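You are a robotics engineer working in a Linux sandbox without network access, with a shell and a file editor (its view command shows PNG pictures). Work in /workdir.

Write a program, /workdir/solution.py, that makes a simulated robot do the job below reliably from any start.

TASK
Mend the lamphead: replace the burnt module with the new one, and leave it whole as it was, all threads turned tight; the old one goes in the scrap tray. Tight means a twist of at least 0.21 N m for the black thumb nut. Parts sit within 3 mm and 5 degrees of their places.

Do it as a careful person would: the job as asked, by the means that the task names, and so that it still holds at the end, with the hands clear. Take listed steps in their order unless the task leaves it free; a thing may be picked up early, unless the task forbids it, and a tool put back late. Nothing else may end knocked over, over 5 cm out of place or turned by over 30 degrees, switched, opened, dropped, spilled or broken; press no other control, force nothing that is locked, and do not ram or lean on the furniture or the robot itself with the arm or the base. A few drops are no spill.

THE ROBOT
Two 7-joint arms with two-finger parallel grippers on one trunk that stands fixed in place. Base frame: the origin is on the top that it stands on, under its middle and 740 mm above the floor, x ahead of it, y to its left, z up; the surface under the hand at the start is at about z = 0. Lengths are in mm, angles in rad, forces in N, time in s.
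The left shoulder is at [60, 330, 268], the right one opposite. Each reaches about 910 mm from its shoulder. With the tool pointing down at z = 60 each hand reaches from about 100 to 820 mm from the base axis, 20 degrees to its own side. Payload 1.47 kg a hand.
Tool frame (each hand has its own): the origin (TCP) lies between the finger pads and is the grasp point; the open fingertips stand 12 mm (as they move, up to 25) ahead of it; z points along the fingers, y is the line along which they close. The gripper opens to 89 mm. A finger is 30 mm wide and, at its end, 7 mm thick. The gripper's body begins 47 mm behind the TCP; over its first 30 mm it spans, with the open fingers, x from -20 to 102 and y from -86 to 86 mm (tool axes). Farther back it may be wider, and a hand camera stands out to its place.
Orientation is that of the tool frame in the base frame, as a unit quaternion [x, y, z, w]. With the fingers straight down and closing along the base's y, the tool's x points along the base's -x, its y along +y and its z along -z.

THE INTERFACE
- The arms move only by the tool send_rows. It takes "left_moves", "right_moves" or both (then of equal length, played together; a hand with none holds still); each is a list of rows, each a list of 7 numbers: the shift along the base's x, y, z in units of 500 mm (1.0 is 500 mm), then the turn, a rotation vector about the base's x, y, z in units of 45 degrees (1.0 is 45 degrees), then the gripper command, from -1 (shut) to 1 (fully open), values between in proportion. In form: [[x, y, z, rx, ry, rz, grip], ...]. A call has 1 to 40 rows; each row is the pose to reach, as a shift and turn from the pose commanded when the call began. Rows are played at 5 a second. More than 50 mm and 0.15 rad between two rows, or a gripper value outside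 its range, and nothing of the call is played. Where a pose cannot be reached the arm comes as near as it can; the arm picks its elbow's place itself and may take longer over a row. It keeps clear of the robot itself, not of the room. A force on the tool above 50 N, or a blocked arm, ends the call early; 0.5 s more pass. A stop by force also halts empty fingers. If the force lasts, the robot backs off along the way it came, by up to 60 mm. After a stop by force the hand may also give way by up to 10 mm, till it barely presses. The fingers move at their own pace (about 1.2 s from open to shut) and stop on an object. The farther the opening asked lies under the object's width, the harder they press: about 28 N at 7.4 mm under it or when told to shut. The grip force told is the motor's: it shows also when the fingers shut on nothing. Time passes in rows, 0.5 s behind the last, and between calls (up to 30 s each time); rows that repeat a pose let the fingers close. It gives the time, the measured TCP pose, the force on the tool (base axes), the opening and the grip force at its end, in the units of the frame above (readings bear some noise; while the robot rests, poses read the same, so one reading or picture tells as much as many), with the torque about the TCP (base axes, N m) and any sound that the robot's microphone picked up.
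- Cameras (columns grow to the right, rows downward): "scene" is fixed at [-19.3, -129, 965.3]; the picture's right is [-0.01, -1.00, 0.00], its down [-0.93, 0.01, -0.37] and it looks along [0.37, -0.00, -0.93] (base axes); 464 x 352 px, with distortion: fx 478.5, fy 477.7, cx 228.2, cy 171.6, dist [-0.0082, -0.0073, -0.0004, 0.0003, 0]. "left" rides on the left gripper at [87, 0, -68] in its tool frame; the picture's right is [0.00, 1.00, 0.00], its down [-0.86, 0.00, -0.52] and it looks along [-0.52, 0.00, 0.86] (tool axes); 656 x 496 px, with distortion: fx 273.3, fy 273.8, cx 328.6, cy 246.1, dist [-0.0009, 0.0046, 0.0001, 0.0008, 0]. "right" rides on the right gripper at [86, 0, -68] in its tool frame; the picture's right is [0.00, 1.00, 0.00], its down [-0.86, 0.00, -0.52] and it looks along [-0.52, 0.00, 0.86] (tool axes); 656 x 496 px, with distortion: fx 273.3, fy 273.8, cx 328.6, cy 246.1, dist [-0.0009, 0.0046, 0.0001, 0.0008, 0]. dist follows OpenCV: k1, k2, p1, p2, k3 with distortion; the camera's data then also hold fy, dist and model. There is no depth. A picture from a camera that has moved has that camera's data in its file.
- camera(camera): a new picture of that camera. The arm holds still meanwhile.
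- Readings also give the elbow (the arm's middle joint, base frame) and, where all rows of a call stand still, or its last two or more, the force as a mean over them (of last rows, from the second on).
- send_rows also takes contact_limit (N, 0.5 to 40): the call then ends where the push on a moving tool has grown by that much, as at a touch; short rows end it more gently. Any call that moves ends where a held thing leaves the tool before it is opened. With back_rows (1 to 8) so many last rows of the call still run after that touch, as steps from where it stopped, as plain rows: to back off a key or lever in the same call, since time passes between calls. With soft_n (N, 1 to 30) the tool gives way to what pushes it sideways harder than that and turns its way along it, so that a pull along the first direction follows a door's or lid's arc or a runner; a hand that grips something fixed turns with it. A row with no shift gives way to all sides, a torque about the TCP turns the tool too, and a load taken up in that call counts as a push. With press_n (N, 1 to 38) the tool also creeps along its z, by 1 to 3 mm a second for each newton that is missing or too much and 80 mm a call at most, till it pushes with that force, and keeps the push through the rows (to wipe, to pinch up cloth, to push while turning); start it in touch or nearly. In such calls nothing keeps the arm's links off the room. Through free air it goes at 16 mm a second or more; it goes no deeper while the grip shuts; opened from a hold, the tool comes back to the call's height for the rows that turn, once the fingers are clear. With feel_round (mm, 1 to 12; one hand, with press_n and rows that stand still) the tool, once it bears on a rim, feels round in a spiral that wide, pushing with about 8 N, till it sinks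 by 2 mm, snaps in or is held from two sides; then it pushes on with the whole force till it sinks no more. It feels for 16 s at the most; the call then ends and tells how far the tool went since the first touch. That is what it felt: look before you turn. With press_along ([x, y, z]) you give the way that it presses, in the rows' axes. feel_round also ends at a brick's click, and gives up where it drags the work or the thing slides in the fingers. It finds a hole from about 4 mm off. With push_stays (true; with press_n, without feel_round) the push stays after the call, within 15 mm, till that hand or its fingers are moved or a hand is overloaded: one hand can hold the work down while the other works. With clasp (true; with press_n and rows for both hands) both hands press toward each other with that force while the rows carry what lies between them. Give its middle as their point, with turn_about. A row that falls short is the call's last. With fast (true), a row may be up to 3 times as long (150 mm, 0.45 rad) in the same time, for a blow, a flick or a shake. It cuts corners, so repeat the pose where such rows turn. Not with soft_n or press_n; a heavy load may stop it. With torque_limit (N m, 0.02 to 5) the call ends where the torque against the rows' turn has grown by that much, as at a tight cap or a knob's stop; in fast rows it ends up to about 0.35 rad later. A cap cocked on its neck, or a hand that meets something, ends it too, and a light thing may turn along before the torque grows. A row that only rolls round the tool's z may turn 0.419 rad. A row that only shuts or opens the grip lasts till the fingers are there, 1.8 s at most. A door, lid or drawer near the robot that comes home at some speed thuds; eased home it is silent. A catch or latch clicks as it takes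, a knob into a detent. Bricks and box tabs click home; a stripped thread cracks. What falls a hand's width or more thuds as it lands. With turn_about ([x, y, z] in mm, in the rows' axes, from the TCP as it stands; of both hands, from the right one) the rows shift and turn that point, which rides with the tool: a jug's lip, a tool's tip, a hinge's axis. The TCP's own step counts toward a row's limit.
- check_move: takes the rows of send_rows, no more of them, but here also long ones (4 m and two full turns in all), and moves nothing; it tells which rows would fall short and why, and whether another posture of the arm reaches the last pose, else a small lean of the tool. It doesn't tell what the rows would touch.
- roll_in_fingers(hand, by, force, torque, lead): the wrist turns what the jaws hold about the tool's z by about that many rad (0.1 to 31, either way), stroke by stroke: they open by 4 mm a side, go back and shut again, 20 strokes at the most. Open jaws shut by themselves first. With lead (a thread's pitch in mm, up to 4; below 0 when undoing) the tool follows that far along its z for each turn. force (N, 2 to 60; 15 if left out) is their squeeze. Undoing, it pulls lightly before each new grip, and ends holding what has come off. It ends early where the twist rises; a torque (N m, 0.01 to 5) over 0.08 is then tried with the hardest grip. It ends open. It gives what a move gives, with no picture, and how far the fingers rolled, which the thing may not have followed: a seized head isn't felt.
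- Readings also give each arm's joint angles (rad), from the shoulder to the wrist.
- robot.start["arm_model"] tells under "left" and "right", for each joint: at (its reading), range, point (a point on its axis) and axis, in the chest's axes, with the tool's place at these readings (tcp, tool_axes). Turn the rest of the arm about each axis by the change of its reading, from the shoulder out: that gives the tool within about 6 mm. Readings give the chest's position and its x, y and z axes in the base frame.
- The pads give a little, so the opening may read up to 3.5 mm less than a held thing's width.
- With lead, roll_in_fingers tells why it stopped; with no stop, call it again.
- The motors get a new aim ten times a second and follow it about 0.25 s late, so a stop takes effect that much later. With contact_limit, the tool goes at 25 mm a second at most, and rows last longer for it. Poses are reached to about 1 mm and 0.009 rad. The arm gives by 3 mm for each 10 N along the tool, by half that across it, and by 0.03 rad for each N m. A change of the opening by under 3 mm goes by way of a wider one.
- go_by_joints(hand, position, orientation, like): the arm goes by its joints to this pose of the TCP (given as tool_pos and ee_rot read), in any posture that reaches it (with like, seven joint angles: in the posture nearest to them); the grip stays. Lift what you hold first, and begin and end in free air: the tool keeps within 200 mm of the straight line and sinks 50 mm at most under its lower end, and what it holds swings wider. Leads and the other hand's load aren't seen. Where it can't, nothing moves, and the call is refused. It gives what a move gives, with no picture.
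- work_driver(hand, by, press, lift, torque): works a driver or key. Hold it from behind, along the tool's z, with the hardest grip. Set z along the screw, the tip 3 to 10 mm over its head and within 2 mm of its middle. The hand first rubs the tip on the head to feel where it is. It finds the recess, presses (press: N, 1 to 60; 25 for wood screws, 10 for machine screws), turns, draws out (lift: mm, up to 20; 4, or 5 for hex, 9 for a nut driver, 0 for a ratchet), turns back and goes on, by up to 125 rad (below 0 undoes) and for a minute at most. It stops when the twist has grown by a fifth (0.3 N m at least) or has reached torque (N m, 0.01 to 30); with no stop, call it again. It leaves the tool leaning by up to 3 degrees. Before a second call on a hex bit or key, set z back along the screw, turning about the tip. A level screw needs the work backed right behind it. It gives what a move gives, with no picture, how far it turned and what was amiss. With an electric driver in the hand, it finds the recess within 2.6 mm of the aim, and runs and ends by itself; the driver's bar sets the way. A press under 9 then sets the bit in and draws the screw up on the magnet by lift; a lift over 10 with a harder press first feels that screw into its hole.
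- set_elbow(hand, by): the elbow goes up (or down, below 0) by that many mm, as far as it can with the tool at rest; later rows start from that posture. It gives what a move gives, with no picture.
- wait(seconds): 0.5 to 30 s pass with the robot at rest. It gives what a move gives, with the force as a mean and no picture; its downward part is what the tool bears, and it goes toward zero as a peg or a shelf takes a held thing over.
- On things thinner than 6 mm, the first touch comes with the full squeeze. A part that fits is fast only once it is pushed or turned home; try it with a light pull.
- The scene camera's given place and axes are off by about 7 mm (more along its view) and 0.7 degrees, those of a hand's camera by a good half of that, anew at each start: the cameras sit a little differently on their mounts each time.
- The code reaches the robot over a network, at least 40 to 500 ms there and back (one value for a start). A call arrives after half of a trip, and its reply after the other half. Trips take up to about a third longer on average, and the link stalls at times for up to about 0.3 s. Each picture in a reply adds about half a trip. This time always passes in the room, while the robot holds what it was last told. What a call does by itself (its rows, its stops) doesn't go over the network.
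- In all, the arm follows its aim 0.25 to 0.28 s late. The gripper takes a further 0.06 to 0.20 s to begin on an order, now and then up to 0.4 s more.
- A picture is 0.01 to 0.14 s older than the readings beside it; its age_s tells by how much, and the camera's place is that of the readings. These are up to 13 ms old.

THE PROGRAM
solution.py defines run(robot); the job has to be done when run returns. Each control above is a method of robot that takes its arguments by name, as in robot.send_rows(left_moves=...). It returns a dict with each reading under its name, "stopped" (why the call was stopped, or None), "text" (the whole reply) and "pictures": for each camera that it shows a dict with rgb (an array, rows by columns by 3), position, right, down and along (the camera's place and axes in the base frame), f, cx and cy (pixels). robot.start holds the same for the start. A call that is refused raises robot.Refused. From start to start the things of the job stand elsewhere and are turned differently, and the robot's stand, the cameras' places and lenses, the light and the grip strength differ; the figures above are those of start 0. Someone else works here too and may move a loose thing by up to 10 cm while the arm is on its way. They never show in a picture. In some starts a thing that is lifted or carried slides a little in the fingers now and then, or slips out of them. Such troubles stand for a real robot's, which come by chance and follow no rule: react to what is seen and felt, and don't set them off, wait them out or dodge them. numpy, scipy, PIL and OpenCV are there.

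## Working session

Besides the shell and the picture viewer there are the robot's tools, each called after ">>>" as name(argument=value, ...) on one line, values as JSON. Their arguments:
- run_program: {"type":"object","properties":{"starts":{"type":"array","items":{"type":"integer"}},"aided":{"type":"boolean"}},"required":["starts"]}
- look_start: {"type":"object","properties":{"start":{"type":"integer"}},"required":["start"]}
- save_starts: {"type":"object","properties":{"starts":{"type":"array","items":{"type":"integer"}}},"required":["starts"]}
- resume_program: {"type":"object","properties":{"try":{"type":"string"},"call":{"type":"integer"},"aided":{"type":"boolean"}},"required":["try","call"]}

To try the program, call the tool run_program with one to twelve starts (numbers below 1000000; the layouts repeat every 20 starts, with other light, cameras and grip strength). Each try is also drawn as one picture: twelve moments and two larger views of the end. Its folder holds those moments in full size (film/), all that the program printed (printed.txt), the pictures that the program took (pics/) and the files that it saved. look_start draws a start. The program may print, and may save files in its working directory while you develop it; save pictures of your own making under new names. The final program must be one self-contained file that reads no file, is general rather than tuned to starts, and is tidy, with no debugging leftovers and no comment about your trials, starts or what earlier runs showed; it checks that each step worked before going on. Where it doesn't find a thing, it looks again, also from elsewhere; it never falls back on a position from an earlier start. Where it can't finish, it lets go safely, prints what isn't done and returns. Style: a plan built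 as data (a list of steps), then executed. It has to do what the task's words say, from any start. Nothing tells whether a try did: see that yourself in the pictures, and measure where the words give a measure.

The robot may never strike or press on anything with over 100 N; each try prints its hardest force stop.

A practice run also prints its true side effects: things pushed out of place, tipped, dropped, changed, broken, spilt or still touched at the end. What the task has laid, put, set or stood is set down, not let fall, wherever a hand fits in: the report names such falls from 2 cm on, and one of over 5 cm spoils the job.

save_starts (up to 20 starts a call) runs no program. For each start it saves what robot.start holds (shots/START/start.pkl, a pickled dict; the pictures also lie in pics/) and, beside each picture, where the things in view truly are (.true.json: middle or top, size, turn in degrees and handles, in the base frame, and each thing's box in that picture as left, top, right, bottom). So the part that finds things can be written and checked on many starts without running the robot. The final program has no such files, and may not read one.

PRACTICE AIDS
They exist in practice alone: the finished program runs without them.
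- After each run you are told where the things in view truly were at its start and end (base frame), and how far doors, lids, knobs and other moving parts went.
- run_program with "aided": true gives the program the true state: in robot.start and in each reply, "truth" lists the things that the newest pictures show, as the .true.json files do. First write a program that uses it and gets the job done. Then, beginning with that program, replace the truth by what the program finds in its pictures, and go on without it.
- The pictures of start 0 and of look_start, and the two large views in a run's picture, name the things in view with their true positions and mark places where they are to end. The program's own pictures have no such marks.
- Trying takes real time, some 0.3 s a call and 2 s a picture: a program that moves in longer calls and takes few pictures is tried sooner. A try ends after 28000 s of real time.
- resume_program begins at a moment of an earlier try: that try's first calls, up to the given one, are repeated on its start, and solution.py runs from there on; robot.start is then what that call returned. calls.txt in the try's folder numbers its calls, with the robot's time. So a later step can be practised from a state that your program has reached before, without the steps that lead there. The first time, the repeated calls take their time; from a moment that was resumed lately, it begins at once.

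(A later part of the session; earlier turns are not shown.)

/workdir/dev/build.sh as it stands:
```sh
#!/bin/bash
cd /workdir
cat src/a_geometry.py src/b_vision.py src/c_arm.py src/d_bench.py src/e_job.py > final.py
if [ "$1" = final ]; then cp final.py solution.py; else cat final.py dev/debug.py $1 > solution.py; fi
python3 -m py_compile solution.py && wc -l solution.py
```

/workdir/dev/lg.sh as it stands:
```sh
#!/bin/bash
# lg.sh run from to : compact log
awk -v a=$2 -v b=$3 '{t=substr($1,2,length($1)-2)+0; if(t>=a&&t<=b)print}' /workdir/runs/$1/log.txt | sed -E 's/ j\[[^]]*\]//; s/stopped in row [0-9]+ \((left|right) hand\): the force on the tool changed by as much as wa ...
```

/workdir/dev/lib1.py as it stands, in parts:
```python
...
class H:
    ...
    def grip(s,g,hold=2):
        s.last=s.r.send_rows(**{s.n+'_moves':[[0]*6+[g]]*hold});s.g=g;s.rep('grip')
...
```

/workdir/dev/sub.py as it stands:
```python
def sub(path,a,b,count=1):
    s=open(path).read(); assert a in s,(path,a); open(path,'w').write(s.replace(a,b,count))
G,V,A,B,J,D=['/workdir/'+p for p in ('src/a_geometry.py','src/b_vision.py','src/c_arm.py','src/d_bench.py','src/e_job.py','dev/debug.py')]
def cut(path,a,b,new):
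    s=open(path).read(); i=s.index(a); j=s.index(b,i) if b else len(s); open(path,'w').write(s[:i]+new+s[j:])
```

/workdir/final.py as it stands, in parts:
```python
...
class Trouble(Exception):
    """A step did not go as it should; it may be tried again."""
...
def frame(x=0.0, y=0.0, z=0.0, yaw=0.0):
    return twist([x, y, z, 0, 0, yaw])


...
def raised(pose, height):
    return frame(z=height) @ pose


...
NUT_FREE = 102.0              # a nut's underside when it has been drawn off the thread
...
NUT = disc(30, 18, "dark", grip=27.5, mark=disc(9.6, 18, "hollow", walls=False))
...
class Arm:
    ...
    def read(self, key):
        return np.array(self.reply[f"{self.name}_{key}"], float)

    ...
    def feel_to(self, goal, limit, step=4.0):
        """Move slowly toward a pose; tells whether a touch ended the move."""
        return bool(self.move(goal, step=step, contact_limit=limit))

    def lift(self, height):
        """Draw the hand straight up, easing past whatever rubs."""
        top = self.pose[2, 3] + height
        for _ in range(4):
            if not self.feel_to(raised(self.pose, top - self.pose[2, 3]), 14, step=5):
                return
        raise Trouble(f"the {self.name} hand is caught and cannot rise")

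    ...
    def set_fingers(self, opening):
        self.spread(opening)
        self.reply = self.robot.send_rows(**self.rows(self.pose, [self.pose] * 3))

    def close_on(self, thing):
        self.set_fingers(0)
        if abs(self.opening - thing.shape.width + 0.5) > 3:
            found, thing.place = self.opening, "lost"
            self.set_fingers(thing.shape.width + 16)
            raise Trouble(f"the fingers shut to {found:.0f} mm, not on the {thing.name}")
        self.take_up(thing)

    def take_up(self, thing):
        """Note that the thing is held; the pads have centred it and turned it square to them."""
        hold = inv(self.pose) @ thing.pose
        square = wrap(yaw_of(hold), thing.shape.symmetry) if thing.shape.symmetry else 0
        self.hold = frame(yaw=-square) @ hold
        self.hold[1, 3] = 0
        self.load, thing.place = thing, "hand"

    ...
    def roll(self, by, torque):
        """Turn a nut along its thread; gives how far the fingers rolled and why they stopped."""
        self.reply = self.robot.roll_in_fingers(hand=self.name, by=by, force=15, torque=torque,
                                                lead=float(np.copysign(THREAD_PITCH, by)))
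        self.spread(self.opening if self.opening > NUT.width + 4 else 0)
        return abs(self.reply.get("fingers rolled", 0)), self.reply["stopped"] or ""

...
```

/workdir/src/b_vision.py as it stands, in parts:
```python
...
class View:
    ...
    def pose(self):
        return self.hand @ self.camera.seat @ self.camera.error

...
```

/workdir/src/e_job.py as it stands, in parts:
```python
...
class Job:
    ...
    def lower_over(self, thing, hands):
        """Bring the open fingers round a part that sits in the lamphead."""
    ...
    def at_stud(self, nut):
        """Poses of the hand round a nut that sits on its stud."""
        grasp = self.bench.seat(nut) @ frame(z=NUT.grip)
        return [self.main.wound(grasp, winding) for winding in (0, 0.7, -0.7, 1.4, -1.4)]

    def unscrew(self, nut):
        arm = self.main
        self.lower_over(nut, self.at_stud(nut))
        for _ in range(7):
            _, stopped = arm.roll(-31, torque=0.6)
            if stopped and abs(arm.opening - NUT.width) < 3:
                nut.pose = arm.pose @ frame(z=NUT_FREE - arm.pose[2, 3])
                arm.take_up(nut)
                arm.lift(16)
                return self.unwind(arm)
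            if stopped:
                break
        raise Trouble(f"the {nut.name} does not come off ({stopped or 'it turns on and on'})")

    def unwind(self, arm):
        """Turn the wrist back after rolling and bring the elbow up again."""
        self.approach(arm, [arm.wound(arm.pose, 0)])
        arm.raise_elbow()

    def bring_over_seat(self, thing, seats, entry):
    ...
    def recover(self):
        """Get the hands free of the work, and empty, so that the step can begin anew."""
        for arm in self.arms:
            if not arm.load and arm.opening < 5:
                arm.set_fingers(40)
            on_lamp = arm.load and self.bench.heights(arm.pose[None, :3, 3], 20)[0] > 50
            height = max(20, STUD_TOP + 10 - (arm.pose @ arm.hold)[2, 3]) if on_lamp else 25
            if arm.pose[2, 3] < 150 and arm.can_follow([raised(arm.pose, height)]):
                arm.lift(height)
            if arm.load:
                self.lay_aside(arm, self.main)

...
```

```bash
cd /workdir; dev/lg.sh 021_start5 940 1040 230; grep -n "elbow" runs/021_start5/log.txt | head -20 | cut -c1-200
```

```text
[940] move (200.1,-193.5,104.7 y-89.9 l-0.1,0.1) -> None  @(202.4,-192.8,106.3 y-90.1 l-0,0.2) op32.1 F[-0.5, 0, -0.1]
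[941] raise_elbow -> None  @(202.6,-192.6,106.3 y-90.1 l-0,0.2) op32.1 F[0.1, -0.5, -0.9]
[941] look 50 (202.6,-192.6,106.3 y-90.1 l-0,0.2) module[203, -193, 84]y180.0t0 nut[226, -446, 9]y109.0t180
[941] refine [view50] metal (202.6,-193,77.6 y-90.1 l0.1,0.1) . -> [(202.6,-193,77.4 y-90.1 l0.1,0.1) 1.00] 
[941] refine [view50] metal (202.6,-193,67.6 y-90.1 l0.1,0.1) . -> [(202.6,-193,77.3 y-90.1 l0.1,0.1) 1.00] 
[941] check_hold . -> True  hold(0.5,0,-28.9 y-180.0 l-0.1,0.1)
[943] move (200.1,-193.5,89.9 y-89.9 l-0.1,0.1) -> None  @(198.8,-195.3,88.1 y-90.1 l-0,0.2) op32.1 F[-0.7, 0.5, -0.7]
[944] move (199.8,-193.9,89.6 y-90.0 l-0.1,0.1) -> None  @(200.1,-193.2,89.6 y-89.6 l-0.2,-0.2) op32.1 F[0.4, 0.3, -1.1]
[945] move (200.1,-193.5,89.9 y-89.9 l-0.1,0.0) -> None  @(199.4,-194.1,90.4 y-90.2 l-0,0.2) op32.1 F[-0.1, 1.2, -0.7]
[946] move (199.9,-193.7,90.1 y-90.0 l-0.1,0.1) -> None  @(200.3,-193.3,90.4 y-90.2 l-0,0.2) op32.1 F[0.4, 0.2, -0.4]
[947] move (200.1,-193.5,90.1 y-90.0 l-0.1,0.1) -> None  @(199.5,-194.4,90.0 y-89.6 l-0.3,-0.2) op32.1 F[0.3, -0.3, -0.5]
[948] move (199.8,-193.9,90.0 y-89.8 l-0.2,-0.0) -> None  @(200,-193.4,89.9 y-89.6 l0,0.2) op32.1 F[-0.1, -1.8, -1.1]
[950] move (200.1,-193.5,70.9 y-89.9 l-0.1,0.1) -> TOUCH  @(199.9,-193.6,73.7 y-90.2 l-0,0.2) op32.1 F[-0.5, 0.6, 1.4]
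[952] set_fingers 46 -> None  @(199.9,-193.6,73.6 y-90.2 l-0,0.2) op46.4 F[0.2, -0.5, 0.1]
[955] move (199.9,-193.6,108.6 y-90.2 l-0,0.2) -> None  @(199.6,-194.5,109.2 y-90.2 l-0,0.2) op46.4 F[-0.2, -0.2, 0]
[955] look 51 (199.6,-194.5,109.2 y-90.2 l-0,0.2) nut[226, -446, 9]y109.0t180
[955] refine [view51] white (200,-194,45.0 y90.1) . 10 False -> [(199.8,-194,45.0 y89.8) 0.94] 
[955] ===== put the reflector back
[962] move (215.1,-557.3,180.0 y173.7) -> None  @(214.6,-556.1,178.7 y173.9 l0,-0.1) op46.4 F[0.1, -0.3, 0]
[964] raise_elbow -> None  @(214.3,-555.9,178.7 y173.9 l-0.1,-0.1) op46.4 F[-0.1, 0.5, 0.2]
[964] look 52 (214.3,-555.9,178.7 y173.9 l-0.1,-0.1) lens plate[140, -619, 7]y121.0t0 nut[279, -631, 9]y145.0t0 nut[226, -446, 9]y109.0t180
[964] search [view52] dark (279.2,-631.2,0.0 y119.7) 110 . -> [(280,-630.4,0.0 y119.7) 0.98] 
[964] refine [view52] dark (280,-630.4,0.0 y119.7) . 10 False -> [(279.4,-630.5,-0.0 y119.7) 1.00] 
[964] search [view52] dark (225.3,-446.4,0.0 y149.7) 110 . -> [(226.1,-447.6,0.0 y149.7) 0.98] 
[964] refine [view52] dark (226.1,-447.6,0.0 y149.7) . 10 False -> [(225.4,-446.2,-0.0 y149.7) 1.00] 
[968] move (225.4,-446.2,69.5 y149.7) -> None  @(226.9,-443.6,70.4 y149.6 l0.2,0.1) op52.6 F[0, 0.5, -0.3]
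[968] look 53 (226.9,-443.6,70.4 y149.6 l0.2,0.1) nut[226, -446, 9]y109.0t180
[968] search [view53] dark (225.4,-446.2,0.0 y149.7) 110 . -> [(228.1,-447.4,0.0 y149.7) 0.99] 
[968] refine [view53] dark (228.1,-447.4,0.0 y149.7) . 10 False -> [(225.7,-446.9,-0.0 y149.7) 1.00] 
[969] move (225.7,-446.9,49.5 y149.7) -> None  @(225.2,-448.7,50.2 y149.6 l0.2,0.1) op52.6 F[-0.4, -0.2, 0.3]
[970] move (225.6,-447.3,49.6 y149.7) -> None  @(225.7,-448,48.9 y149.6 l-0.3,0.2) op52.6 F[-0.2, -0.5, -0.5]
[971] move (225.7,-447.1,49.4 y149.7 l-0.1,0.0) -> None  @(225.6,-448,49.0 y149.6 l-0.3,0.2) op52.6 F[-0.5, -0.1, 1.2]
[972] move (225.6,-447.2,49.4 y149.7 l-0.1,0.0) -> None  @(226.2,-446.8,49.8 y150.1 l0.2,0.1) op52.6 F[-0.7, -0.1, 0.3]
[974] move (225.7,-446.9,27.5 y149.7) -> TROUBLE  @(225.3,-446.7,46.3 y150.1 l0.1,0.0) op52.6 F[0.8, 0.1, -0.6] right hand out of reach, approached as far as the arm can: row 2 (row 2: the arm would meet the robot's body; short by
[974] check_rest . -> TROUBLE  
[974] !!!!! put the reflector back the hand fell short of its goal
[974] ===== free the hands
[976] move (225.3,-446.7,71.3 y150.1 l0.1,0.0) -> None  @(225.6,-447.1,72.4 y150.1 l0.2,-0.3) op52.6 F[0.3, 0.4, -0.6]
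[976] ===== put the reflector back
[978] move (222.8,-541.8,180.0 y133.4) -> None  @(221.1,-540,178.0 y133.2 l-0.2,-0.1) op52.6 F[-0.3, 0.1, -0.4]
[978] look 54 (221.1,-540,178.0 y133.2 l-0.2,-0.1) lens plate[140, -619, 7]y121.0t0 nut[279, -631, 9]y145.0t0 nut[226, -446, 9]y109.0t180
[978] search [view54] dark (279.4,-630.5,0.0 y119.7) 110 . -> [(280.2,-631.7,0.0 y119.7) 0.91] 
[978] refine [view54] dark (280.2,-631.7,0.0 y119.7) . 10 False -> [(279.5,-628.3,-0.0 y119.7) 0.53] 
[978] search [view54] dark (225.7,-446.9,0.0 y149.7) 110 . -> [(226.4,-450.1,0.0 y149.7) 0.98] 
[978] refine [view54] dark (226.4,-450.1,0.0 y149.7) . 10 False -> [(226,-446.7,-0.0 y149.7) 1.00] 
[981] move (226,-446.7,69.5 y149.7) -> None  @(225.7,-448.1,68.7 y149.9 l0.1,0.3) op52.6 F[0.2, -0.7, 0.4]
[981] look 55 (225.7,-448.1,68.7 y149.9 l0.1,0.3) nut[226, -446, 9]y109.0t180
[981] search [view55] dark (226,-446.7,0.0 y149.7) 110 . -> [(228.8,-447.9,0.0 y149.7) 0.99] 
[981] refine [view55] dark (228.8,-447.9,0.0 y149.7) . 10 False -> [(225.6,-447,-0.0 y149.7) 1.00] 
[983] move (225.6,-447,49.5 y149.7) -> None  @(224.8,-447.9,50.5 y149.8 l-0.1,-0.0) op52.6 F[0, -0.4, 0]
[984] move (225.4,-447.2,49.7 y149.8) -> None  @(226.8,-446.4,50.4 y149.8 l-0.1,-0.0) op52.6 F[0.5, -0.5, -0.7]
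[985] move (225.8,-446.9,49.7 y149.8) -> None  @(226.3,-447.4,49.2 y149.3 l-0.1,-0.0) op52.6 F[0.5, -0.1, -0.3]
[986] move (225.8,-447.1,49.4 y149.6) -> None  @(225.2,-446.7,49.1 y149.7 l0.5,0.0) op52.6 F[0.7, 0.3, -0.5]
[987] move (225.6,-447,27.5 y149.7) -> TROUBLE  @(225.3,-446.8,49.2 y149.7 l0.4,-0.0) op52.6 F[-0.4, -0.1, 0.1] right hand out of reach, approached as far as the arm can: row 1 (row 1: the arm would meet the robot's body; short by
[987] check_rest . -> TROUBLE  
[987] !!!!! put the reflector back the hand fell short of its goal
[987] ===== free the hands
[989] move (225.3,-446.8,74.2 y149.7 l0.4,-0.0) -> None  @(226.9,-446.9,75.9 y149.7 l0.4,0.1) op52.6 F[0.7, 0.1, 0.2]
[989] ===== put the reflector back
[991] move (223,-541.7,180.0 y132.8) -> None  @(222,-543.9,180.1 y132.7 l-0.1,-0.0) op52.6 F[0, 0.1, 0.1]
[991] look 56 (222,-543.9,180.1 y132.7 l-0.1,-0.0) lens plate[140, -619, 7]y121.0t0 nut[279, -631, 9]y145.0t0 nut[226, -446, 9]y109.0t180
[991] search [view56] dark (279.5,-628.3,0.0 y119.7) 110 . -> [(280.3,-631.5,0.0 y119.7) 0.95] 
[991] refine [view56] dark (280.3,-631.5,0.0 y119.7) . 10 False -> [(279.1,-628.3,-0.0 y119.7) 0.62] 
[991] search [view56] dark (225.6,-447,0.0 y149.7) 110 . -> [(226.4,-448.2,0.0 y149.7) 0.98] 
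[991] refine [view56] dark (226.4,-448.2,0.0 y149.7) . 10 False -> [(225.6,-446.2,-0.0 y149.7) 1.00] 
[995] move (225.6,-446.2,69.5 y149.7) -> None  @(225.1,-445.6,69.5 y149.9 l-0.2,-0.2) op52.6 F[-0.3, 0.3, 0.5]
[995] look 57 (225.1,-445.6,69.5 y149.9 l-0.2,-0.2) nut[226, -446, 9]y109.0t180
[995] search [view57] dark (225.6,-446.2,0.0 y149.7) 110 . -> [(228.4,-447.4,0.0 y149.7) 0.99] 
[995] refine [view57] dark (228.4,-447.4,0.0 y149.7) . 10 False -> [(225.6,-447.1,-0.0 y149.7) 1.00] 
[997] move (225.6,-447.1,49.5 y149.7) -> None  @(226.8,-445.7,49.1 y149.9 l0.2,0.2) op52.6 F[0.5, 1.4, 0.4]
[998] move (225.9,-446.8,49.4 y149.8) -> None  @(226.1,-446.8,49.7 y149.9 l0.2,0.2) op52.6 F[0.4, 0.5, -0.4]
[1000] move (225.6,-447.1,27.5 y149.7) -> None  @(225,-448,26.7 y149.6 l-0.1,-0.1) op52.6 F[0.8, -0.3, -0.4]
[1002] set_fingers 0 -> None  @(225,-448,26.7 y149.6 l-0.1,-0.1) op29.2 F[0.4, -1.4, 0.5]
[1002] look 58 (225,-448,26.7 y149.6 l-0.1,-0.1) nut[225, -448, 9]y108.0t180
[1002] refine [view58] dark (225.1,-448,-0.0 y149.6) . -> [(224.6,-447.7,-0.0 y149.6) 0.75] 
[1002] check_hold . -> True  hold(0.5,0,-26.7 y0.1 l0.1,0.1)
[1004] move (225,-448,38.7 y149.6 l-0.1,-0.1) -> None  @(224.7,-447.7,39.1 y149.6 l-0.1,-0.1) op29.2 F[0.2, -0.4, -0.5]
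[1007] move (200.4,-491,62.7 y149.9 l-0.1,-0.1) -> None  @(200.4,-489.2,62.1 y149.6 l-0.1,-0.1) op29.2 F[0.2, 0.2, 0.3]
[1010] move (200.4,-491,23.5 y149.9 l-0.1,-0.1) -> TOUCH  @(200.4,-492.7,26.7 y150.1 l-0.1,-0.1) op29.2 F[-0.8, 0.3, 0.3]
[1012] set_fingers 44 -> None  @(200.4,-492.8,26.6 y150.1 l-0.1,-0.1) op44.5 F[0.6, -0.7, 0.1]
[1013] move (200.4,-492.8,78.6 y150.1 l-0.1,-0.1) -> None  @(199.9,-493,79.9 y150.1 l-0.1,-0.1) op44.5 F[0.4, -0.2, 0]
[1013] look 59 (199.9,-493,79.9 y150.1 l-0.1,-0.1) nut[200, -492, 9]y108.0t180
[1013] search [view59] dark (200,-492.4,0.0 y150.2) 60 . -> [(202.7,-493.6,0.0 y150.2) 0.99] 
[1013] refine [view59] dark (202.7,-493.6,0.0 y150.2) . 10 False -> [(200,-492.8,-0.0 y150.2) 1.00] 
[1013] check_rest . -> True 
[1021] move (318.1,-260.5,66.2 y-89.7) -> None  @(319.3,-260.4,64.4 y-89.8 l-0,-0.3) op66.6 F[0.5, -0.5, 0.6]
[1021] look 60 (319.3,-260.4,64.4 y-89.8 l-0,-0.3) reflector block[318, -261, 6]y-90.0t0 nut[200, -492, 9]y108.0t180
[1021] search [view60] metal (318.1,-260.5,0.0 y-89.7) 110 . -> [(317.5,-261.1,0.0 y-89.4) 0.97] 
[1021] refine [view60] metal (317.5,-261.1,0.0 y-89.4) . 10 False -> [(318.1,-260.4,-0.0 y-89.5) 1.00] 
[1023] move (318.1,-260.4,46.2 y-89.5) -> None  @(317.2,-260.8,46.8 y-89.4 l-0.2,0.3) op66.6 F[0.3, 0.4, -0.2]
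[1024] move (317.9,-260.5,46.3 y-89.5 l-0,0.1) -> None  @(317.4,-259.8,46.8 y-89.4 l0.3,-0.0) op66.6 F[1.1, 0.2, 0]
[1025] move (317.9,-260.3,46.3 y-89.5 l0.1,-0.0) -> None  @(318.2,-260.5,46.2 y-89.6 l-0.1,-0.1) op66.6 F[-0.7, -0.2, -0.9]
[1027] move (318.1,-260.4,24.2 y-89.5) -> None  @(318.9,-260.3,23.1 y-89.7 l-0.1,-0.1) op66.6 F[-0.8, 0.7, 0.8]
[1029] set_fingers 0 -> None  @(318.5,-260.5,23.7 y-89.7) op44.1 F[0.5, 0.3, 0.7]
[1029] look 61 (318.5,-260.5,23.7 y-89.7) reflector block[318, -261, 6]y-90.0t0 nut[200, -492, 9]y108.0t180
[1029] refine [view61] metal (318.5,-260.4,0.0 y-89.7) . -> [(318.4,-260.8,0.4 y-89.6 l0,0.2) 1.00] 
[1029] check_hold . -> True  hold(0.3,-0.1,-23.3 y0.0 l0,0.2)
[1031] move (318.5,-260.5,35.7 y-89.7) -> None  @(318.3,-261,35.5 y-89.7) op44.1 F[-0.1, 0.3, -2.5]
[1038] move (240.1,-560.3,61.3 y120.0 l-0,-0.2) -> None  @(239.9,-559.3,61.8 y120.0 l-0.4,-0.1) op44.1 F[-0.3, 0.7, -1.8]
[1038] look 62 (239.9,-559.3,61.8 y120.0 l-0.4,-0.1) reflector block[240, -559, 44]y120.0t0 lens plate[140, -619, 7]y121.0t0 lamp hood[361, -540, 6]y-60.0t0 nut[279, -631, 9]y145.0t0 nut[200, -492, 9]y108.0t180
[1038] refine [view62] metal (240,-558.9,38.5 y120.0 l-0.3,0.1) . -> [(239.9,-558.9,38.5 y120.1 l-0.3,0.1) 0.97] 
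[1038] refine [view62] metal (240,-558.9,28.5 y120.0 l-0.3,0.1) . -> [(239.9,-558.9,38.5 y120.1 l-0.3,0.1) 0.97] 
[1038] check_hold . -> True  hold(0.3,-0.1,-23.3 y0.1 l0,0.2)
[1040] move (240.1,-560.4,53.3 y119.9 l-0,-0.2) -> None  @(239.5,-559.9,53.1 y119.9 l0.4,-0.3) op44.1 F[0, 0.6, -1.6]
29:[95] raise_elbow right -> None  @(198.3,-207.8,201.9 y-44.7 l0.3,0.2) op88.7 F[-0.6, 0.9, 0.4] j[0.6, -1.1, 0.1, 2.9, 0.1, 1.4, -1.7]
32:[99] raise_elbow right -> None  @(201.2,-210.6,199.2 y-90.2 l-0.1,-0.2) op88.7 F[-0.7, -0.8, 0.1] j[0.5, -1.1, 0.2, 2.9, 0.2, 1.4, -1.0]
39:[112] raise_elbow right -> None  @(198.2,-209.2,200.4 y135.3 l-0.2,-0.3) op88.7 F[0.8, 0.4, 0.1] j[0.5, -1.2, 0.2, 2.9, 0.2, 1.4, 1.3]
42:[117] raise_elbow right -> None  @(201.8,-210.2,200.6 y90.2 l0.2,0.4) op88.7 F[-0.4, 0.2, 0.0] j[0.5, -1.1, 0.1, 2.9, 0.1, 1.4, 2.1]
52:[141] raise_elbow right -> None  @(199.3,-149.9,149.5 y0.3 l0.3,-0.0) op88.7 F[0.0, 0.7, -0.1] j[1.0, -0.8, -0.0, 2.9, -0.0, 1.0, -2.2]
66:[354] raise_elbow right -> None  @(199.4,-69.6,149.2 y-118.2 l-0.1,-0.1) op29.6 F[-0.8, -0.3, -0.9] j[1.3, -0.5, -0.2, 2.8, -0.1, 0.9, 0.1]
76:[378] raise_elbow right -> None  @(200.5,-232.1,147.0 y-144.6 l-0.2,0.1) op45.6 F[0.0, 0.8, 0.0] j[0.7, -1.2, -0.1, 3.1, -0.1, 1.3, 0.1]
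86:[580] raise_elbow right -> None  @(200.2,-230.2,152.2 y-144.4 l0.3,0.0) op29.3 F[-0.5, 0.8, -0.5] j[0.6, -1.2, 0.1, 3.1, 0.1, 1.3, -0.1]
87:[581] raise_elbow right -> None  @(200.2,-230.1,152.3 y-144.4 l0.3,0.0) op29.3 F[-0.5, 0.2, -0.9] j[0.6, -1.2, 0.1, 3.1, 0.1, 1.3, -0.1]
173:[747] raise_elbow right -> None  @(203.2,-197.4,152.2 y-89.8 l-0.0,-0.2) op70.2 F[0.9, 0.5, 0.9] j[0.7, -1.0, 0.0, 3.0, 0.0, 1.2, -0.9]
198:[788] raise_elbow right -> None  @(356.0,-37.9,150.2 y-11.1 l0.2,0.0) op89.1 F[-0.5, -1.4, 0.5] j[1.5, -0.1, -0.7, 2.4, -0.1, 0.9, -2.1]
308:[941] raise_elbow right -> None  @(202.6,-192.6,106.3 y-90.1 l-0.0,0.2) op32.1 F[0.1, -0.5, -0.9] j[1.0, -1.0, -0.3, 3.1, -0.3, 1.0, -0.6]
326:[964] raise_elbow right -> None  @(214.3,-555.9,178.7 y173.9 l-0.1,-0.1) op46.4 F[-0.1, 0.5, 0.2] j[-0.8, -0.7, -0.2, 2.8, -0.1, 1.0, -0.8]
699:[1542] raise_elbow right -> None  @(330.9,-328.2,150.3 y82.7 l-0.2,-0.0) op88.9 F[1.2, 0.4, -0.1] j[-0.3, -0.6, 0.3, 2.8, 0.2, 1.0, 1.5]
777:[1723] raise_elbow right -> None  @(168.8,-63.1,152.6 y150.5 l-0.3,-0.1) op88.9 F[0.7, 0.7, 0.4] j[0.7, -0.6, 0.4, 2.8, 0.3, 1.0, 1.4]
```

```bash
cd /workdir; cp -r src dev/src_021; cat > /tmp/e1.py <<'EOF'
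exec(open('/workdir/dev/sub.py').read())
sub(A,'''    def close_on(self, thing):
        self.set_fingers(0)
        if abs(self.opening - thing.shape.width + 0.5) > 3:
            found, thing.place = self.opening, "lost"
            self.set_fingers(thing.shape.width + 16)
            raise Trouble(f"the fingers shut to {found:.0f} mm, not on the {thing.name}")
        self.take_up(thing)
''','''    def pinch(self, thing):
        """Shut the fingers and make sure that what is between them is as wide as the thing."""
        self.set_fingers(0)
        if abs(self.opening - thing.shape.width + 0.5) > 3:
            found, thing.place = self.opening, "lost"
            self.set_fingers(thing.shape.width + 16)
            raise Trouble(f"the fingers shut to {found:.0f} mm, not on the {thing.name}")

    def close_on(self, thing):
        self.pinch(thing)
        self.take_up(thing)
''')
cut(J,'    def unscrew(self, nut):','    def unwind(self, arm):','''    def unscrew(self, nut):
        """Turn a nut off its stud. The fingers go back down as it climbs, to end with a deep grip."""
        arm = self.main
        self.lower_over(nut, self.at_stud(nut))
        height = arm.pose[2, 3]
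        arm.pinch(nut)
        for _ in range(7):
            _, stopped = arm.roll(-31, torque=0.6)
            if stopped and abs(arm.opening - NUT.width) < 3:
                nut.pose = arm.pose @ frame(z=NUT_FREE - arm.pose[2, 3])
                arm.take_up(nut)
                arm.lift(16)
                return self.unwind(arm)
            if stopped:
                break
            arm.feel_to(raised(arm.pose, height + 2 - arm.pose[2, 3]), 4)
        raise Trouble(f"the {nut.name} does not come off ({stopped or 'it turns on and on'})")

''')
sub(J,'''            if not arm.load and arm.opening < 5:
                arm.set_fingers(40)
''','''            if not arm.load and arm.opening < NUT.width + 4:
                arm.set_fingers(NUT.width + 16)
''')
EOF
python3 /tmp/e1.py; dev/build.sh; grep -n " roll " runs/018_start1/log.txt | cut -c1-330
```

```text
1552 solution.py
59:[222] roll right -31 -> [15.18 ]  @(200.0,29.8,120.8 y39.0 l-0.0,0.6) op43.8 F[-0.1, 0.0, -0.2] j[1.0, -0.1, 0.2, 2.5, 0.0, 0.8, -2.7]
60:[295] roll right -31 -> [15.71 ]  @(200.2,30.0,123.5 y38.9 l-0.2,0.1) op43.8 F[-0.3, 0.1, -0.4] j[0.8, -0.1, 0.4, 2.5, 0.1, 0.8, -2.7]
61:[339] roll right -31 -> [9.43 it has come off its thread and is still held]  @(199.6,30.3,130.3 y39.2 l0.2,-0.3) op28.8 F[0.3, 0.8, -0.1] j[0.9, -0.1, 0.3, 2.5, 0.1, 0.8, -2.7] STOP it has come off its thread and is still held
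78:[445] roll right -31 -> [16.23 ]  @(199.9,-130.1,121.5 y85.1 l0.2,-0.3) op44.4 F[-0.1, -0.7, 0.5] j[1.8, -1.0, -0.9, 2.9, -0.8, 1.1, -3.1]
79:[518] roll right -31 -> [15.71 ]  @(199.8,-130.5,124.6 y85.2 l-0.1,0.2) op44.9 F[0.2, -0.7, 1.2] j[1.8, -1.0, -0.9, 2.9, -0.8, 1.2, -3.1]
80:[550] roll right -31 -> [6.28 it has come off its thread and is still held]  @(200.0,-130.4,130.1 y85.4 l-0.3,0.1) op29.5 F[0.7, -0.5, -0.6] j[1.8, -1.1, -0.9, 2.9, -0.8, 1.2, -3.0] STOP it has come off its thread and is still held
463:[1170] roll right 31.00 0.30 -> [19.20 ]  @(200.9,30.5,120.8 y47.6 l0.7,0.3) op44.1 F[0.6, -0.4, -0.3] j[-0.2, -0.4, 1.3, 2.5, 0.6, 0.9, 3.1]
464:[1232] roll right 31.00 0.30 -> [15.71 ]  @(199.8,29.2,117.8 y46.9 l0.4,0.6) op44.1 F[1.0, -0.3, -0.2] j[-0.2, -0.5, 1.4, 2.5, 0.6, 0.9, 3.1]
465:[1265] roll right 15.36 0.30 -> [3.21 the twist at the wrist rose to the torque asked for]  @(200.1,30.0,116.9 y-136.7 l-0.2,-0.5) op44.1 F[0.5, 0.3, 0.1] j[0.3, -0.1, 0.9, 2.5, 0.2, 0.8, 0.3] STOP the twist at the wrist rose to the torque asked for
504:[1375] roll right 31.00 0.30 -> [19.37 ]  @(199.6,-130.1,119.3 y24.7 l-0.4,-1.0) op44.0 F[-0.2, -0.1, 0.1] j[0.1, -1.0, 0.9, 2.9, 0.8, 1.2, 3.0]
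505:[1436] roll right 30.89 0.30 -> [15.53 ]  @(199.9,-130.0,115.2 y34.0 l0.1,-0.1) op44.1 F[-0.2, -0.7, 0.9] j[0.1, -1.0, 0.9, 2.9, 0.8, 1.1, 2.9]
506:[1470] roll right 15.36 0.30 -> [3.21 the twist at the wrist rose to the torque asked for]  @(200.3,-129.8,115.1 y-171.1 l0.1,-0.8) op44.1 F[0.1, -0.3, -0.1] j[0.6, -0.7, 0.4, 2.9, 0.3, 0.9, 0.6] STOP the twist at the wrist rose to the torque asked for
520:[1498] roll right 1.50 0.30 -> [0.02 the twist at the wrist rose to the torque asked for]  @(200.3,30.5,118.6 y-115.3 l0.1,0.2) op44.1 F[0.3, -0.1, -0.5] j[0.8, -0.1, 0.4, 2.5, 0.1, 0.7, 0.0] STOP the twist at the wrist rose to the torque asked for
531:[1524] roll right 1.50 0.30 -> [0.02 the twist at the wrist rose to the torque asked for]  @(199.9,-130.2,118.0 y-127.0 l0.1,-0.1) op44.8 F[0.6, 0.1, 0.3] j[0.8, -0.7, 0.2, 3.0, 0.2, 0.9, -0.1] STOP the twist at the wrist rose to the torque asked for
```

>>> run_program(starts=[20,22,23,25,26,27,28,29,32,39])

```text
start 20: the program ran to its end; ended at 1298 s after 402 calls; force stops 0; side effects: none; picture: runs/022_start20/film.png
truly, at the start (base frame, mm): module middle [300.0, -156.0, 51.0], turned -90.0 degrees; module middle [300.0, -200.0, 51.0], turned -90.0 degrees; module middle [430.0, -311.0, 6.0], turned -161.0 degrees; reflector block middle [300.0, -200.0, 64.0], turned -90.0 degrees; lens plate middle [300.0, -200.0, 77.0], turned -90.0 degrees; lamp hood middle [300.0, -200.0, 84.0], turned -90.0 degrees; black thumb nut middle [300.0, -120.0, 99.0], turned -90.0 degrees; black thumb nut middle [300.0, -280.0, 99.0], turned -90.0 degrees; burnt module middle [300.0, -244.0, 51.0], turned -90.0 degrees; scrap top [420.0, 70.0, 4.0], turned -90.0 degrees; scrap tray middle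 [420.0, 70.0, 15.0], turned -90.0 degrees; lamphead leaflet middle [616.0, -259.0, 133.0], turned -93.0 degrees
truly, at the end (base frame, mm): module middle [300.0, -156.0, 51.0], turned -90.0 degrees; module middle [300.0, -200.0, 51.0], turned -90.0 degrees; module middle [300.0, -244.0, 51.0], turned -90.0 degrees; reflector block middle [301.0, -200.0, 64.0], turned -90.0 degrees; lens plate middle [300.0, -199.0, 77.0], turned -90.0 degrees; lamp hood middle [300.0, -199.0, 84.0], turned -90.0 degrees; black thumb nut middle [300.0, -120.0, 99.0], turned 55.0 degrees; black thumb nut middle [300.0, -280.0, 99.0], turned 49.0 degrees; burnt module middle [421.0, 68.0, 10.0], turned -132.0 degrees; scrap top [420.0, 70.0, 4.0], turned -90.0 degrees; strap clamp middle [379.0, 745.0, 5.0], turned 0.0 degrees; brass thumb nut middle [280.0, 790.0, 9.0], turned -90.0 degrees; strap clamp middle [379.0, 800.0, 5.0], turned 0.0 degrees
Done: the lamphead is mended, both nuts are tight and the burnt module is in the scrap tray.

start 22: the program ran to its end; ended at 1423 s after 465 calls; force stops 0; side effects: none; picture: runs/022_start22/film.png
truly, at the start (base frame, mm): module middle [250.0, 144.0, 51.0], turned -90.0 degrees; module middle [250.0, 100.0, 51.0], turned -90.0 degrees; module middle [352.0, -165.0, 6.0], turned 109.0 degrees; reflector block middle [250.0, 100.0, 64.0], turned -90.0 degrees; lens plate middle [250.0, 100.0, 77.0], turned -90.0 degrees; lamp hood middle [250.0, 100.0, 84.0], turned -90.0 degrees; black thumb nut middle [250.0, 180.0, 99.0], turned -90.0 degrees; black thumb nut middle [250.0, 20.0, 99.0], turned -90.0 degrees; burnt module middle [250.0, 56.0, 51.0], turned -90.0 degrees; scrap top [366.0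, 32.0, 4.0], turned -112.0 degrees; lamphead leaflet middle [570.0, 45.0, 133.0], turned -94.0 degrees; scrap tray middle [366.0, 32.0, 15.0], turned -112.0 degrees
truly, at the end (base frame, mm): module middle [250.0, 144.0, 51.0], turned -90.0 degrees; module middle [250.0, 100.0, 51.0], turned -90.0 degrees; module middle [250.0, 56.0, 51.0], turned 90.0 degrees; reflector block middle [251.0, 100.0, 64.0], turned -90.0 degrees; lens plate middle [250.0, 101.0, 77.0], turned -90.0 degrees; lamp hood middle [249.0, 99.0, 84.0], turned -90.0 degrees; black thumb nut middle [250.0, 180.0, 99.0], turned 65.0 degrees; black thumb nut middle [250.0, 20.0, 99.0], turned -135.0 degrees; burnt module middle [365.0, 32.0, 10.0], turned -67.0 degrees; scrap top [366.0, 32.0, 4.0], turned -112.0 degrees
[772] set the new module in: the new module does not go down into its nest
Done: the lamphead is mended, both nuts are tight and the burnt module is in the scrap tray.

start 23: the program ran to its end; ended at 1381 s after 428 calls; force stops 0; side effects: none; picture: runs/022_start23/film.png
truly, at the start (base frame, mm): module middle [300.0, 94.0, 51.0], turned -90.0 degrees; module middle [300.0, 50.0, 51.0], turned -90.0 degrees; module middle [240.0, -145.0, 6.0], turned 31.0 degrees; reflector block middle [300.0, 50.0, 64.0], turned -90.0 degrees; lens plate middle [300.0, 50.0, 77.0], turned -90.0 degrees; lamp hood middle [300.0, 50.0, 84.0], turned -90.0 degrees; black thumb nut middle [300.0, 130.0, 99.0], turned -90.0 degrees; black thumb nut middle [300.0, -30.0, 99.0], turned -90.0 degrees; burnt module middle [300.0, 6.0, 51.0], turned -90.0 degrees; scrap top [403.0, 12.0, 4.0], turned 96.0 degrees; scrap tray middle [403.0, 12.0, 15.0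], turned 96.0 degrees; lamphead leaflet middle [579.0, 65.0, 133.0], turned -90.0 degrees
truly, at the end (base frame, mm): module middle [300.0, 94.0, 51.0], turned -90.0 degrees; module middle [300.0, 50.0, 51.0], turned -90.0 degrees; module middle [300.0, 6.0, 51.0], turned 0.0 degrees; reflector block middle [300.0, 49.0, 64.0], turned -90.0 degrees; lens plate middle [300.0, 50.0, 77.0], turned -90.0 degrees; lamp hood middle [301.0, 49.0, 84.0], turned -90.0 degrees; black thumb nut middle [300.0, 130.0, 99.0], turned 93.0 degrees; black thumb nut middle [300.0, -30.0, 99.0], turned -137.0 degrees; burnt module middle [404.0, 15.0, 10.0], turned -38.0 degrees; scrap top [403.0, 12.0, 4.0], turned 96.0 degrees
[859] put the hood back: the hood slipped out of the fingers
Done: the lamphead is mended, both nuts are tight and the burnt module is in the scrap tray.

start 25: the program ran to its end; ended at 1415 s after 455 calls; force stops 0; side effects: none; picture: runs/022_start25/film.png
truly, at the start (base frame, mm): module middle [200.0, -106.0, 51.0], turned -90.0 degrees; module middle [200.0, -150.0, 51.0], turned -90.0 degrees; module middle [260.0, -400.0, 6.0], turned 8.0 degrees; reflector block middle [200.0, -150.0, 64.0], turned -90.0 degrees; lens plate middle [200.0, -150.0, 77.0], turned -90.0 degrees; lamp hood middle [200.0, -150.0, 84.0], turned -90.0 degrees; black thumb nut middle [200.0, -70.0, 99.0], turned -90.0 degrees; black thumb nut middle [200.0, -230.0, 99.0], turned -90.0 degrees; burnt module middle [200.0, -194.0, 51.0], turned -90.0 degrees; scrap top [320.0, 120.0, 4.0], turned -90.0 degrees; lamphead leaflet middle [485.0, -228.0, 133.0], turned -85.0 degrees; scrap tray middle [320.0, 120.0, 15.0], turned -90.0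 degrees
truly, at the end (base frame, mm): module middle [200.0, -106.0, 51.0], turned -90.0 degrees; module middle [200.0, -150.0, 51.0], turned -90.0 degrees; module middle [200.0, -194.0, 51.0], turned 90.0 degrees; reflector block middle [201.0, -149.0, 64.0], turned -90.0 degrees; lens plate middle [201.0, -150.0, 77.0], turned -90.0 degrees; lamp hood middle [200.0, -150.0, 84.0], turned -90.0 degrees; black thumb nut middle [200.0, -70.0, 99.0], turned 48.0 degrees; black thumb nut middle [200.0, -230.0, 99.0], turned -130.0 degrees; burnt module middle [320.0, 124.0, 10.0], turned -132.0 degrees; scrap top [320.0, 120.0, 4.0], turned -90.0 degrees; strap clamp middle [279.0, 795.0, 5.0], turned 0.0 degrees
[742] set the new module in: the new module does not go down into its nest
Done: the lamphead is mended, both nuts are tight and the burnt module is in the scrap tray.

start 26: the program ran to its end; ended at 1334 s after 418 calls; force stops 0; side effects: none; picture: runs/022_start26/film.png
truly, at the start (base frame, mm): module middle [250.0, -156.0, 51.0], turned -90.0 degrees; module middle [250.0, -200.0, 51.0], turned -90.0 degrees; module middle [439.0, -316.0, 6.0], turned 57.0 degrees; reflector block middle [250.0, -200.0, 64.0], turned -90.0 degrees; lens plate middle [250.0, -200.0, 77.0], turned -90.0 degrees; lamp hood middle [250.0, -200.0, 84.0], turned -90.0 degrees; black thumb nut middle [250.0, -120.0, 99.0], turned -90.0 degrees; black thumb nut middle [250.0, -280.0, 99.0], turned -90.0 degrees; burnt module middle [250.0, -244.0, 51.0], turned -90.0 degrees; scrap top [370.0, 70.0, 4.0], turned -90.0 degrees; scrap tray middle [370.0, 70.0, 15.0], turned -90.0 degrees; lamphead leaflet middle [593.0, -252.0, 133.0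], turned -90.0 degrees
truly, at the end (base frame, mm): module middle [250.0, -156.0, 51.0], turned -90.0 degrees; module middle [250.0, -200.0, 51.0], turned -90.0 degrees; module middle [250.0, -244.0, 51.0], turned 90.0 degrees; reflector block middle [251.0, -201.0, 64.0], turned -90.0 degrees; lens plate middle [250.0, -199.0, 77.0], turned -90.0 degrees; lamp hood middle [250.0, -199.0, 84.0], turned -90.0 degrees; black thumb nut middle [250.0, -120.0, 99.0], turned 62.0 degrees; black thumb nut middle [250.0, -280.0, 99.0], turned 54.0 degrees; burnt module middle [374.0, 72.0, 10.0], turned -137.0 degrees; scrap top [370.0, 70.0, 4.0], turned -90.0 degrees; strap clamp middle [329.0, 745.0, 5.0], turned 0.0 degrees; strap clamp middle [329.0, 800.0, 5.0], turned 0.0 degrees; brass thumb nut middle [230.0, 790.0, 9.0], turned -90.0 degrees
Done: the lamphead is mended, both nuts are tight and the burnt module is in the scrap tray.

start 27: the program ran to its end; ended at 1599 s after 450 calls; force stops 0; side effects: none; picture: runs/022_start27/film.png
truly, at the start (base frame, mm): module middle [200.0, -6.0, 51.0], turned -90.0 degrees; module middle [200.0, -50.0, 51.0], turned -90.0 degrees; module middle [260.0, -264.0, 6.0], turned -67.0 degrees; reflector block middle [200.0, -50.0, 64.0], turned -90.0 degrees; lens plate middle [200.0, -50.0, 77.0], turned -90.0 degrees; lamp hood middle [200.0, -50.0, 84.0], turned -90.0 degrees; black thumb nut middle [200.0, 30.0, 99.0], turned -90.0 degrees; black thumb nut middle [200.0, -130.0, 99.0], turned -90.0 degrees; burnt module middle [200.0, -94.0, 51.0], turned -90.0 degrees; scrap top [320.0, 220.0, 4.0], turned -90.0 degrees; lamphead leaflet middle [499.0, -95.0, 133.0], turned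 -77.0 degrees; scrap tray middle [320.0, 220.0, 15.0], turned -90.0 degrees
truly, at the end (base frame, mm): module middle [200.0, -6.0, 51.0], turned -90.0 degrees; module middle [200.0, -50.0, 51.0], turned -90.0 degrees; module middle [200.0, -94.0, 51.0], turned 0.0 degrees; reflector block middle [200.0, -50.0, 64.0], turned -90.0 degrees; lens plate middle [199.0, -51.0, 77.0], turned -90.0 degrees; lamp hood middle [199.0, -51.0, 84.0], turned -90.0 degrees; black thumb nut middle [200.0, 30.0, 99.0], turned -128.0 degrees; black thumb nut middle [200.0, -130.0, 99.0], turned -143.0 degrees; burnt module middle [317.0, 223.0, 10.0], turned -87.0 degrees; scrap top [320.0, 220.0, 4.0], turned -90.0 degrees
Done: the lamphead is mended, both nuts are tight and the burnt module is in the scrap tray.

start 28: the program ran to its end; ended at 1608 s after 508 calls; force stops 0; side effects: none; picture: runs/022_start28/film.png
truly, at the start (base frame, mm): module middle [200.0, -106.0, 51.0], turned -90.0 degrees; module middle [200.0, -150.0, 51.0], turned -90.0 degrees; module middle [296.0, -101.0, 6.0], turned 37.0 degrees; reflector block middle [200.0, -150.0, 64.0], turned -90.0 degrees; lens plate middle [200.0, -150.0, 77.0], turned -90.0 degrees; lamp hood middle [200.0, -150.0, 84.0], turned -90.0 degrees; black thumb nut middle [200.0, -70.0, 99.0], turned -90.0 degrees; black thumb nut middle [200.0, -230.0, 99.0], turned -90.0 degrees; burnt module middle [200.0, -194.0, 51.0], turned -90.0 degrees; scrap top [320.0, 120.0, 4.0], turned -90.0 degrees; scrap tray middle [320.0, 120.0, 15.0], turned -90.0 degrees; lamphead leaflet middle [527.0, -86.0, 133.0], turned -89.0 degrees
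truly, at the end (base frame, mm): module middle [200.0, -106.0, 51.0], turned -90.0 degrees; module middle [200.0, -150.0, 51.0], turned -90.0 degrees; module middle [200.0, -194.0, 51.0], turned 90.0 degrees; reflector block middle [200.0, -149.0, 64.0], turned -90.0 degrees; lens plate middle [200.0, -149.0, 77.0], turned -90.0 degrees; lamp hood middle [200.0, -149.0, 84.0], turned -90.0 degrees; black thumb nut middle [200.0, -70.0, 99.0], turned 64.0 degrees; black thumb nut middle [200.0, -230.0, 99.0], turned -138.0 degrees; burnt module middle [320.0, 122.0, 10.0], turned -132.0 degrees; scrap top [320.0, 120.0, 4.0], turned -90.0 degrees; strap clamp middle [279.0, 795.0, 5.0], turned 0.0 degrees
[769] set the new module in: the fingers shut to 0 mm, not on the new module
[854] set the new module in: the new module does not go down into its nest
Done: the lamphead is mended, both nuts are tight and the burnt module is in the scrap tray.

start 29: the program ran to its end; ended at 1413 s after 510 calls; force stops 0; side effects: none; picture: runs/022_start29/film.png
truly, at the start (base frame, mm): module middle [300.0, -156.0, 51.0], turned -90.0 degrees; module middle [300.0, -200.0, 51.0], turned -90.0 degrees; module middle [149.0, -214.0, 6.0], turned -124.0 degrees; reflector block middle [300.0, -200.0, 64.0], turned -90.0 degrees; lens plate middle [300.0, -200.0, 77.0], turned -90.0 degrees; lamp hood middle [300.0, -200.0, 84.0], turned -90.0 degrees; black thumb nut middle [300.0, -120.0, 99.0], turned -90.0 degrees; black thumb nut middle [300.0, -280.0, 99.0], turned -90.0 degrees; burnt module middle [300.0, -244.0, 51.0], turned -90.0 degrees; scrap top [420.0, 70.0, 4.0], turned -90.0 degrees; lamphead leaflet middle [556.0, -304.0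, 133.0], turned -86.0 degrees; scrap tray middle [420.0, 70.0, 15.0], turned -90.0 degrees
truly, at the end (base frame, mm): module middle [300.0, -156.0, 51.0], turned -90.0 degrees; module middle [300.0, -200.0, 51.0], turned -90.0 degrees; module middle [300.0, -244.0, 51.0], turned 90.0 degrees; reflector block middle [300.0, -199.0, 64.0], turned -90.0 degrees; lens plate middle [300.0, -199.0, 77.0], turned -90.0 degrees; lamp hood middle [301.0, -200.0, 84.0], turned -90.0 degrees; black thumb nut middle [300.0, -120.0, 99.0], turned 46.0 degrees; black thumb nut middle [300.0, -280.0, 99.0], turned 85.0 degrees; burnt module middle [423.0, 66.0, 10.0], turned -133.0 degrees; scrap top [420.0, 70.0, 4.0], turned -90.0 degrees; strap clamp middle [379.0, 745.0, 5.0], turned 0.0 degrees; brass thumb nut middle [280.0, 790.0, 9.0], turned -90.0 degrees; strap clamp middle [379.0, 800.0, 5.0], turned 0.0 degrees
Done: the lamphead is mended, both nuts are tight and the burnt module is in the scrap tray.

start 32: the program ran to its end; ended at 1421 s after 390 calls; force stops 0; side effects: none; picture: runs/022_start32/film.png
truly, at the start (base frame, mm): module middle [300.0, -56.0, 51.0], turned -90.0 degrees; module middle [300.0, -100.0, 51.0], turned -90.0 degrees; module middle [446.0, -295.0, 6.0], turned 158.0 degrees; reflector block middle [300.0, -100.0, 64.0], turned -90.0 degrees; lens plate middle [300.0, -100.0, 77.0], turned -90.0 degrees; lamp hood middle [300.0, -100.0, 84.0], turned -90.0 degrees; black thumb nut middle [300.0, -20.0, 99.0], turned -90.0 degrees; black thumb nut middle [300.0, -180.0, 99.0], turned -90.0 degrees; burnt module middle [300.0, -144.0, 51.0], turned -90.0 degrees; scrap top [420.0, 170.0, 4.0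], turned -90.0 degrees; scrap tray middle [420.0, 170.0, 15.0], turned -90.0 degrees; lamphead leaflet middle [605.0, -175.0, 133.0], turned -83.0 degrees
truly, at the end (base frame, mm): module middle [300.0, -56.0, 51.0], turned -90.0 degrees; module middle [300.0, -100.0, 51.0], turned -90.0 degrees; module middle [300.0, -144.0, 51.0], turned 180.0 degrees; reflector block middle [300.0, -100.0, 64.0], turned -90.0 degrees; lens plate middle [301.0, -99.0, 77.0], turned -90.0 degrees; lamp hood middle [300.0, -99.0, 84.0], turned -90.0 degrees; black thumb nut middle [300.0, -20.0, 99.0], turned -144.0 degrees; black thumb nut middle [300.0, -180.0, 99.0], turned 47.0 degrees; burnt module middle [420.0, 174.0, 10.0], turned -132.0 degrees; scrap top [420.0, 170.0, 4.0], turned -90.0 degrees
Done: the lamphead is mended, both nuts are tight and the burnt module is in the scrap tray.

start 39: the program ran to its end; ended at 1430 s after 398 calls; force stops 0; side effects: none; picture: runs/022_start39/film.png
truly, at the start (base frame, mm): module middle [300.0, -206.0, 51.0], turned -90.0 degrees; module middle [300.0, -250.0, 51.0], turned -90.0 degrees; module middle [422.0, -394.0, 6.0], turned -142.0 degrees; reflector block middle [300.0, -250.0, 64.0], turned -90.0 degrees; lens plate middle [300.0, -250.0, 77.0], turned -90.0 degrees; lamp hood middle [300.0, -250.0, 84.0], turned -90.0 degrees; black thumb nut middle [300.0, -170.0, 99.0], turned -90.0 degrees; black thumb nut middle [300.0, -330.0, 99.0], turned -90.0 degrees; burnt module middle [300.0, -294.0, 51.0], turned -90.0 degrees; scrap top [420.0, 20.0, 4.0], turned -90.0 degrees; lamphead leaflet middle [629.0, -327.0, 133.0], turned -84.0 degrees; scrap tray middle [420.0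, 20.0, 15.0], turned -90.0 degrees
truly, at the end (base frame, mm): module middle [300.0, -206.0, 51.0], turned -90.0 degrees; module middle [300.0, -250.0, 51.0], turned -90.0 degrees; module middle [300.0, -294.0, 51.0], turned -90.0 degrees; reflector block middle [301.0, -249.0, 64.0], turned -90.0 degrees; lens plate middle [300.0, -249.0, 77.0], turned -90.0 degrees; lamp hood middle [300.0, -250.0, 84.0], turned -90.0 degrees; black thumb nut middle [300.0, -170.0, 99.0], turned 17.0 degrees; black thumb nut middle [300.0, -330.0, 99.0], turned 47.0 degrees; burnt module middle [422.0, 21.0, 10.0], turned -132.0 degrees; scrap top [420.0, 20.0, 4.0], turned -90.0 degrees; strap clamp middle [379.0, 695.0, 5.0], turned 0.0 degrees; brass thumb nut middle [280.0, 740.0, 9.0], turned -90.0 degrees; strap clamp middle [379.0, 750.0, 5.0], turned 0.0 degrees; brass thumb nut middle [280.0, 805.0, 9.0], turned -90.0 degrees
Done: the lamphead is mended, both nuts are tight and the burnt module is in the scrap tray.
```

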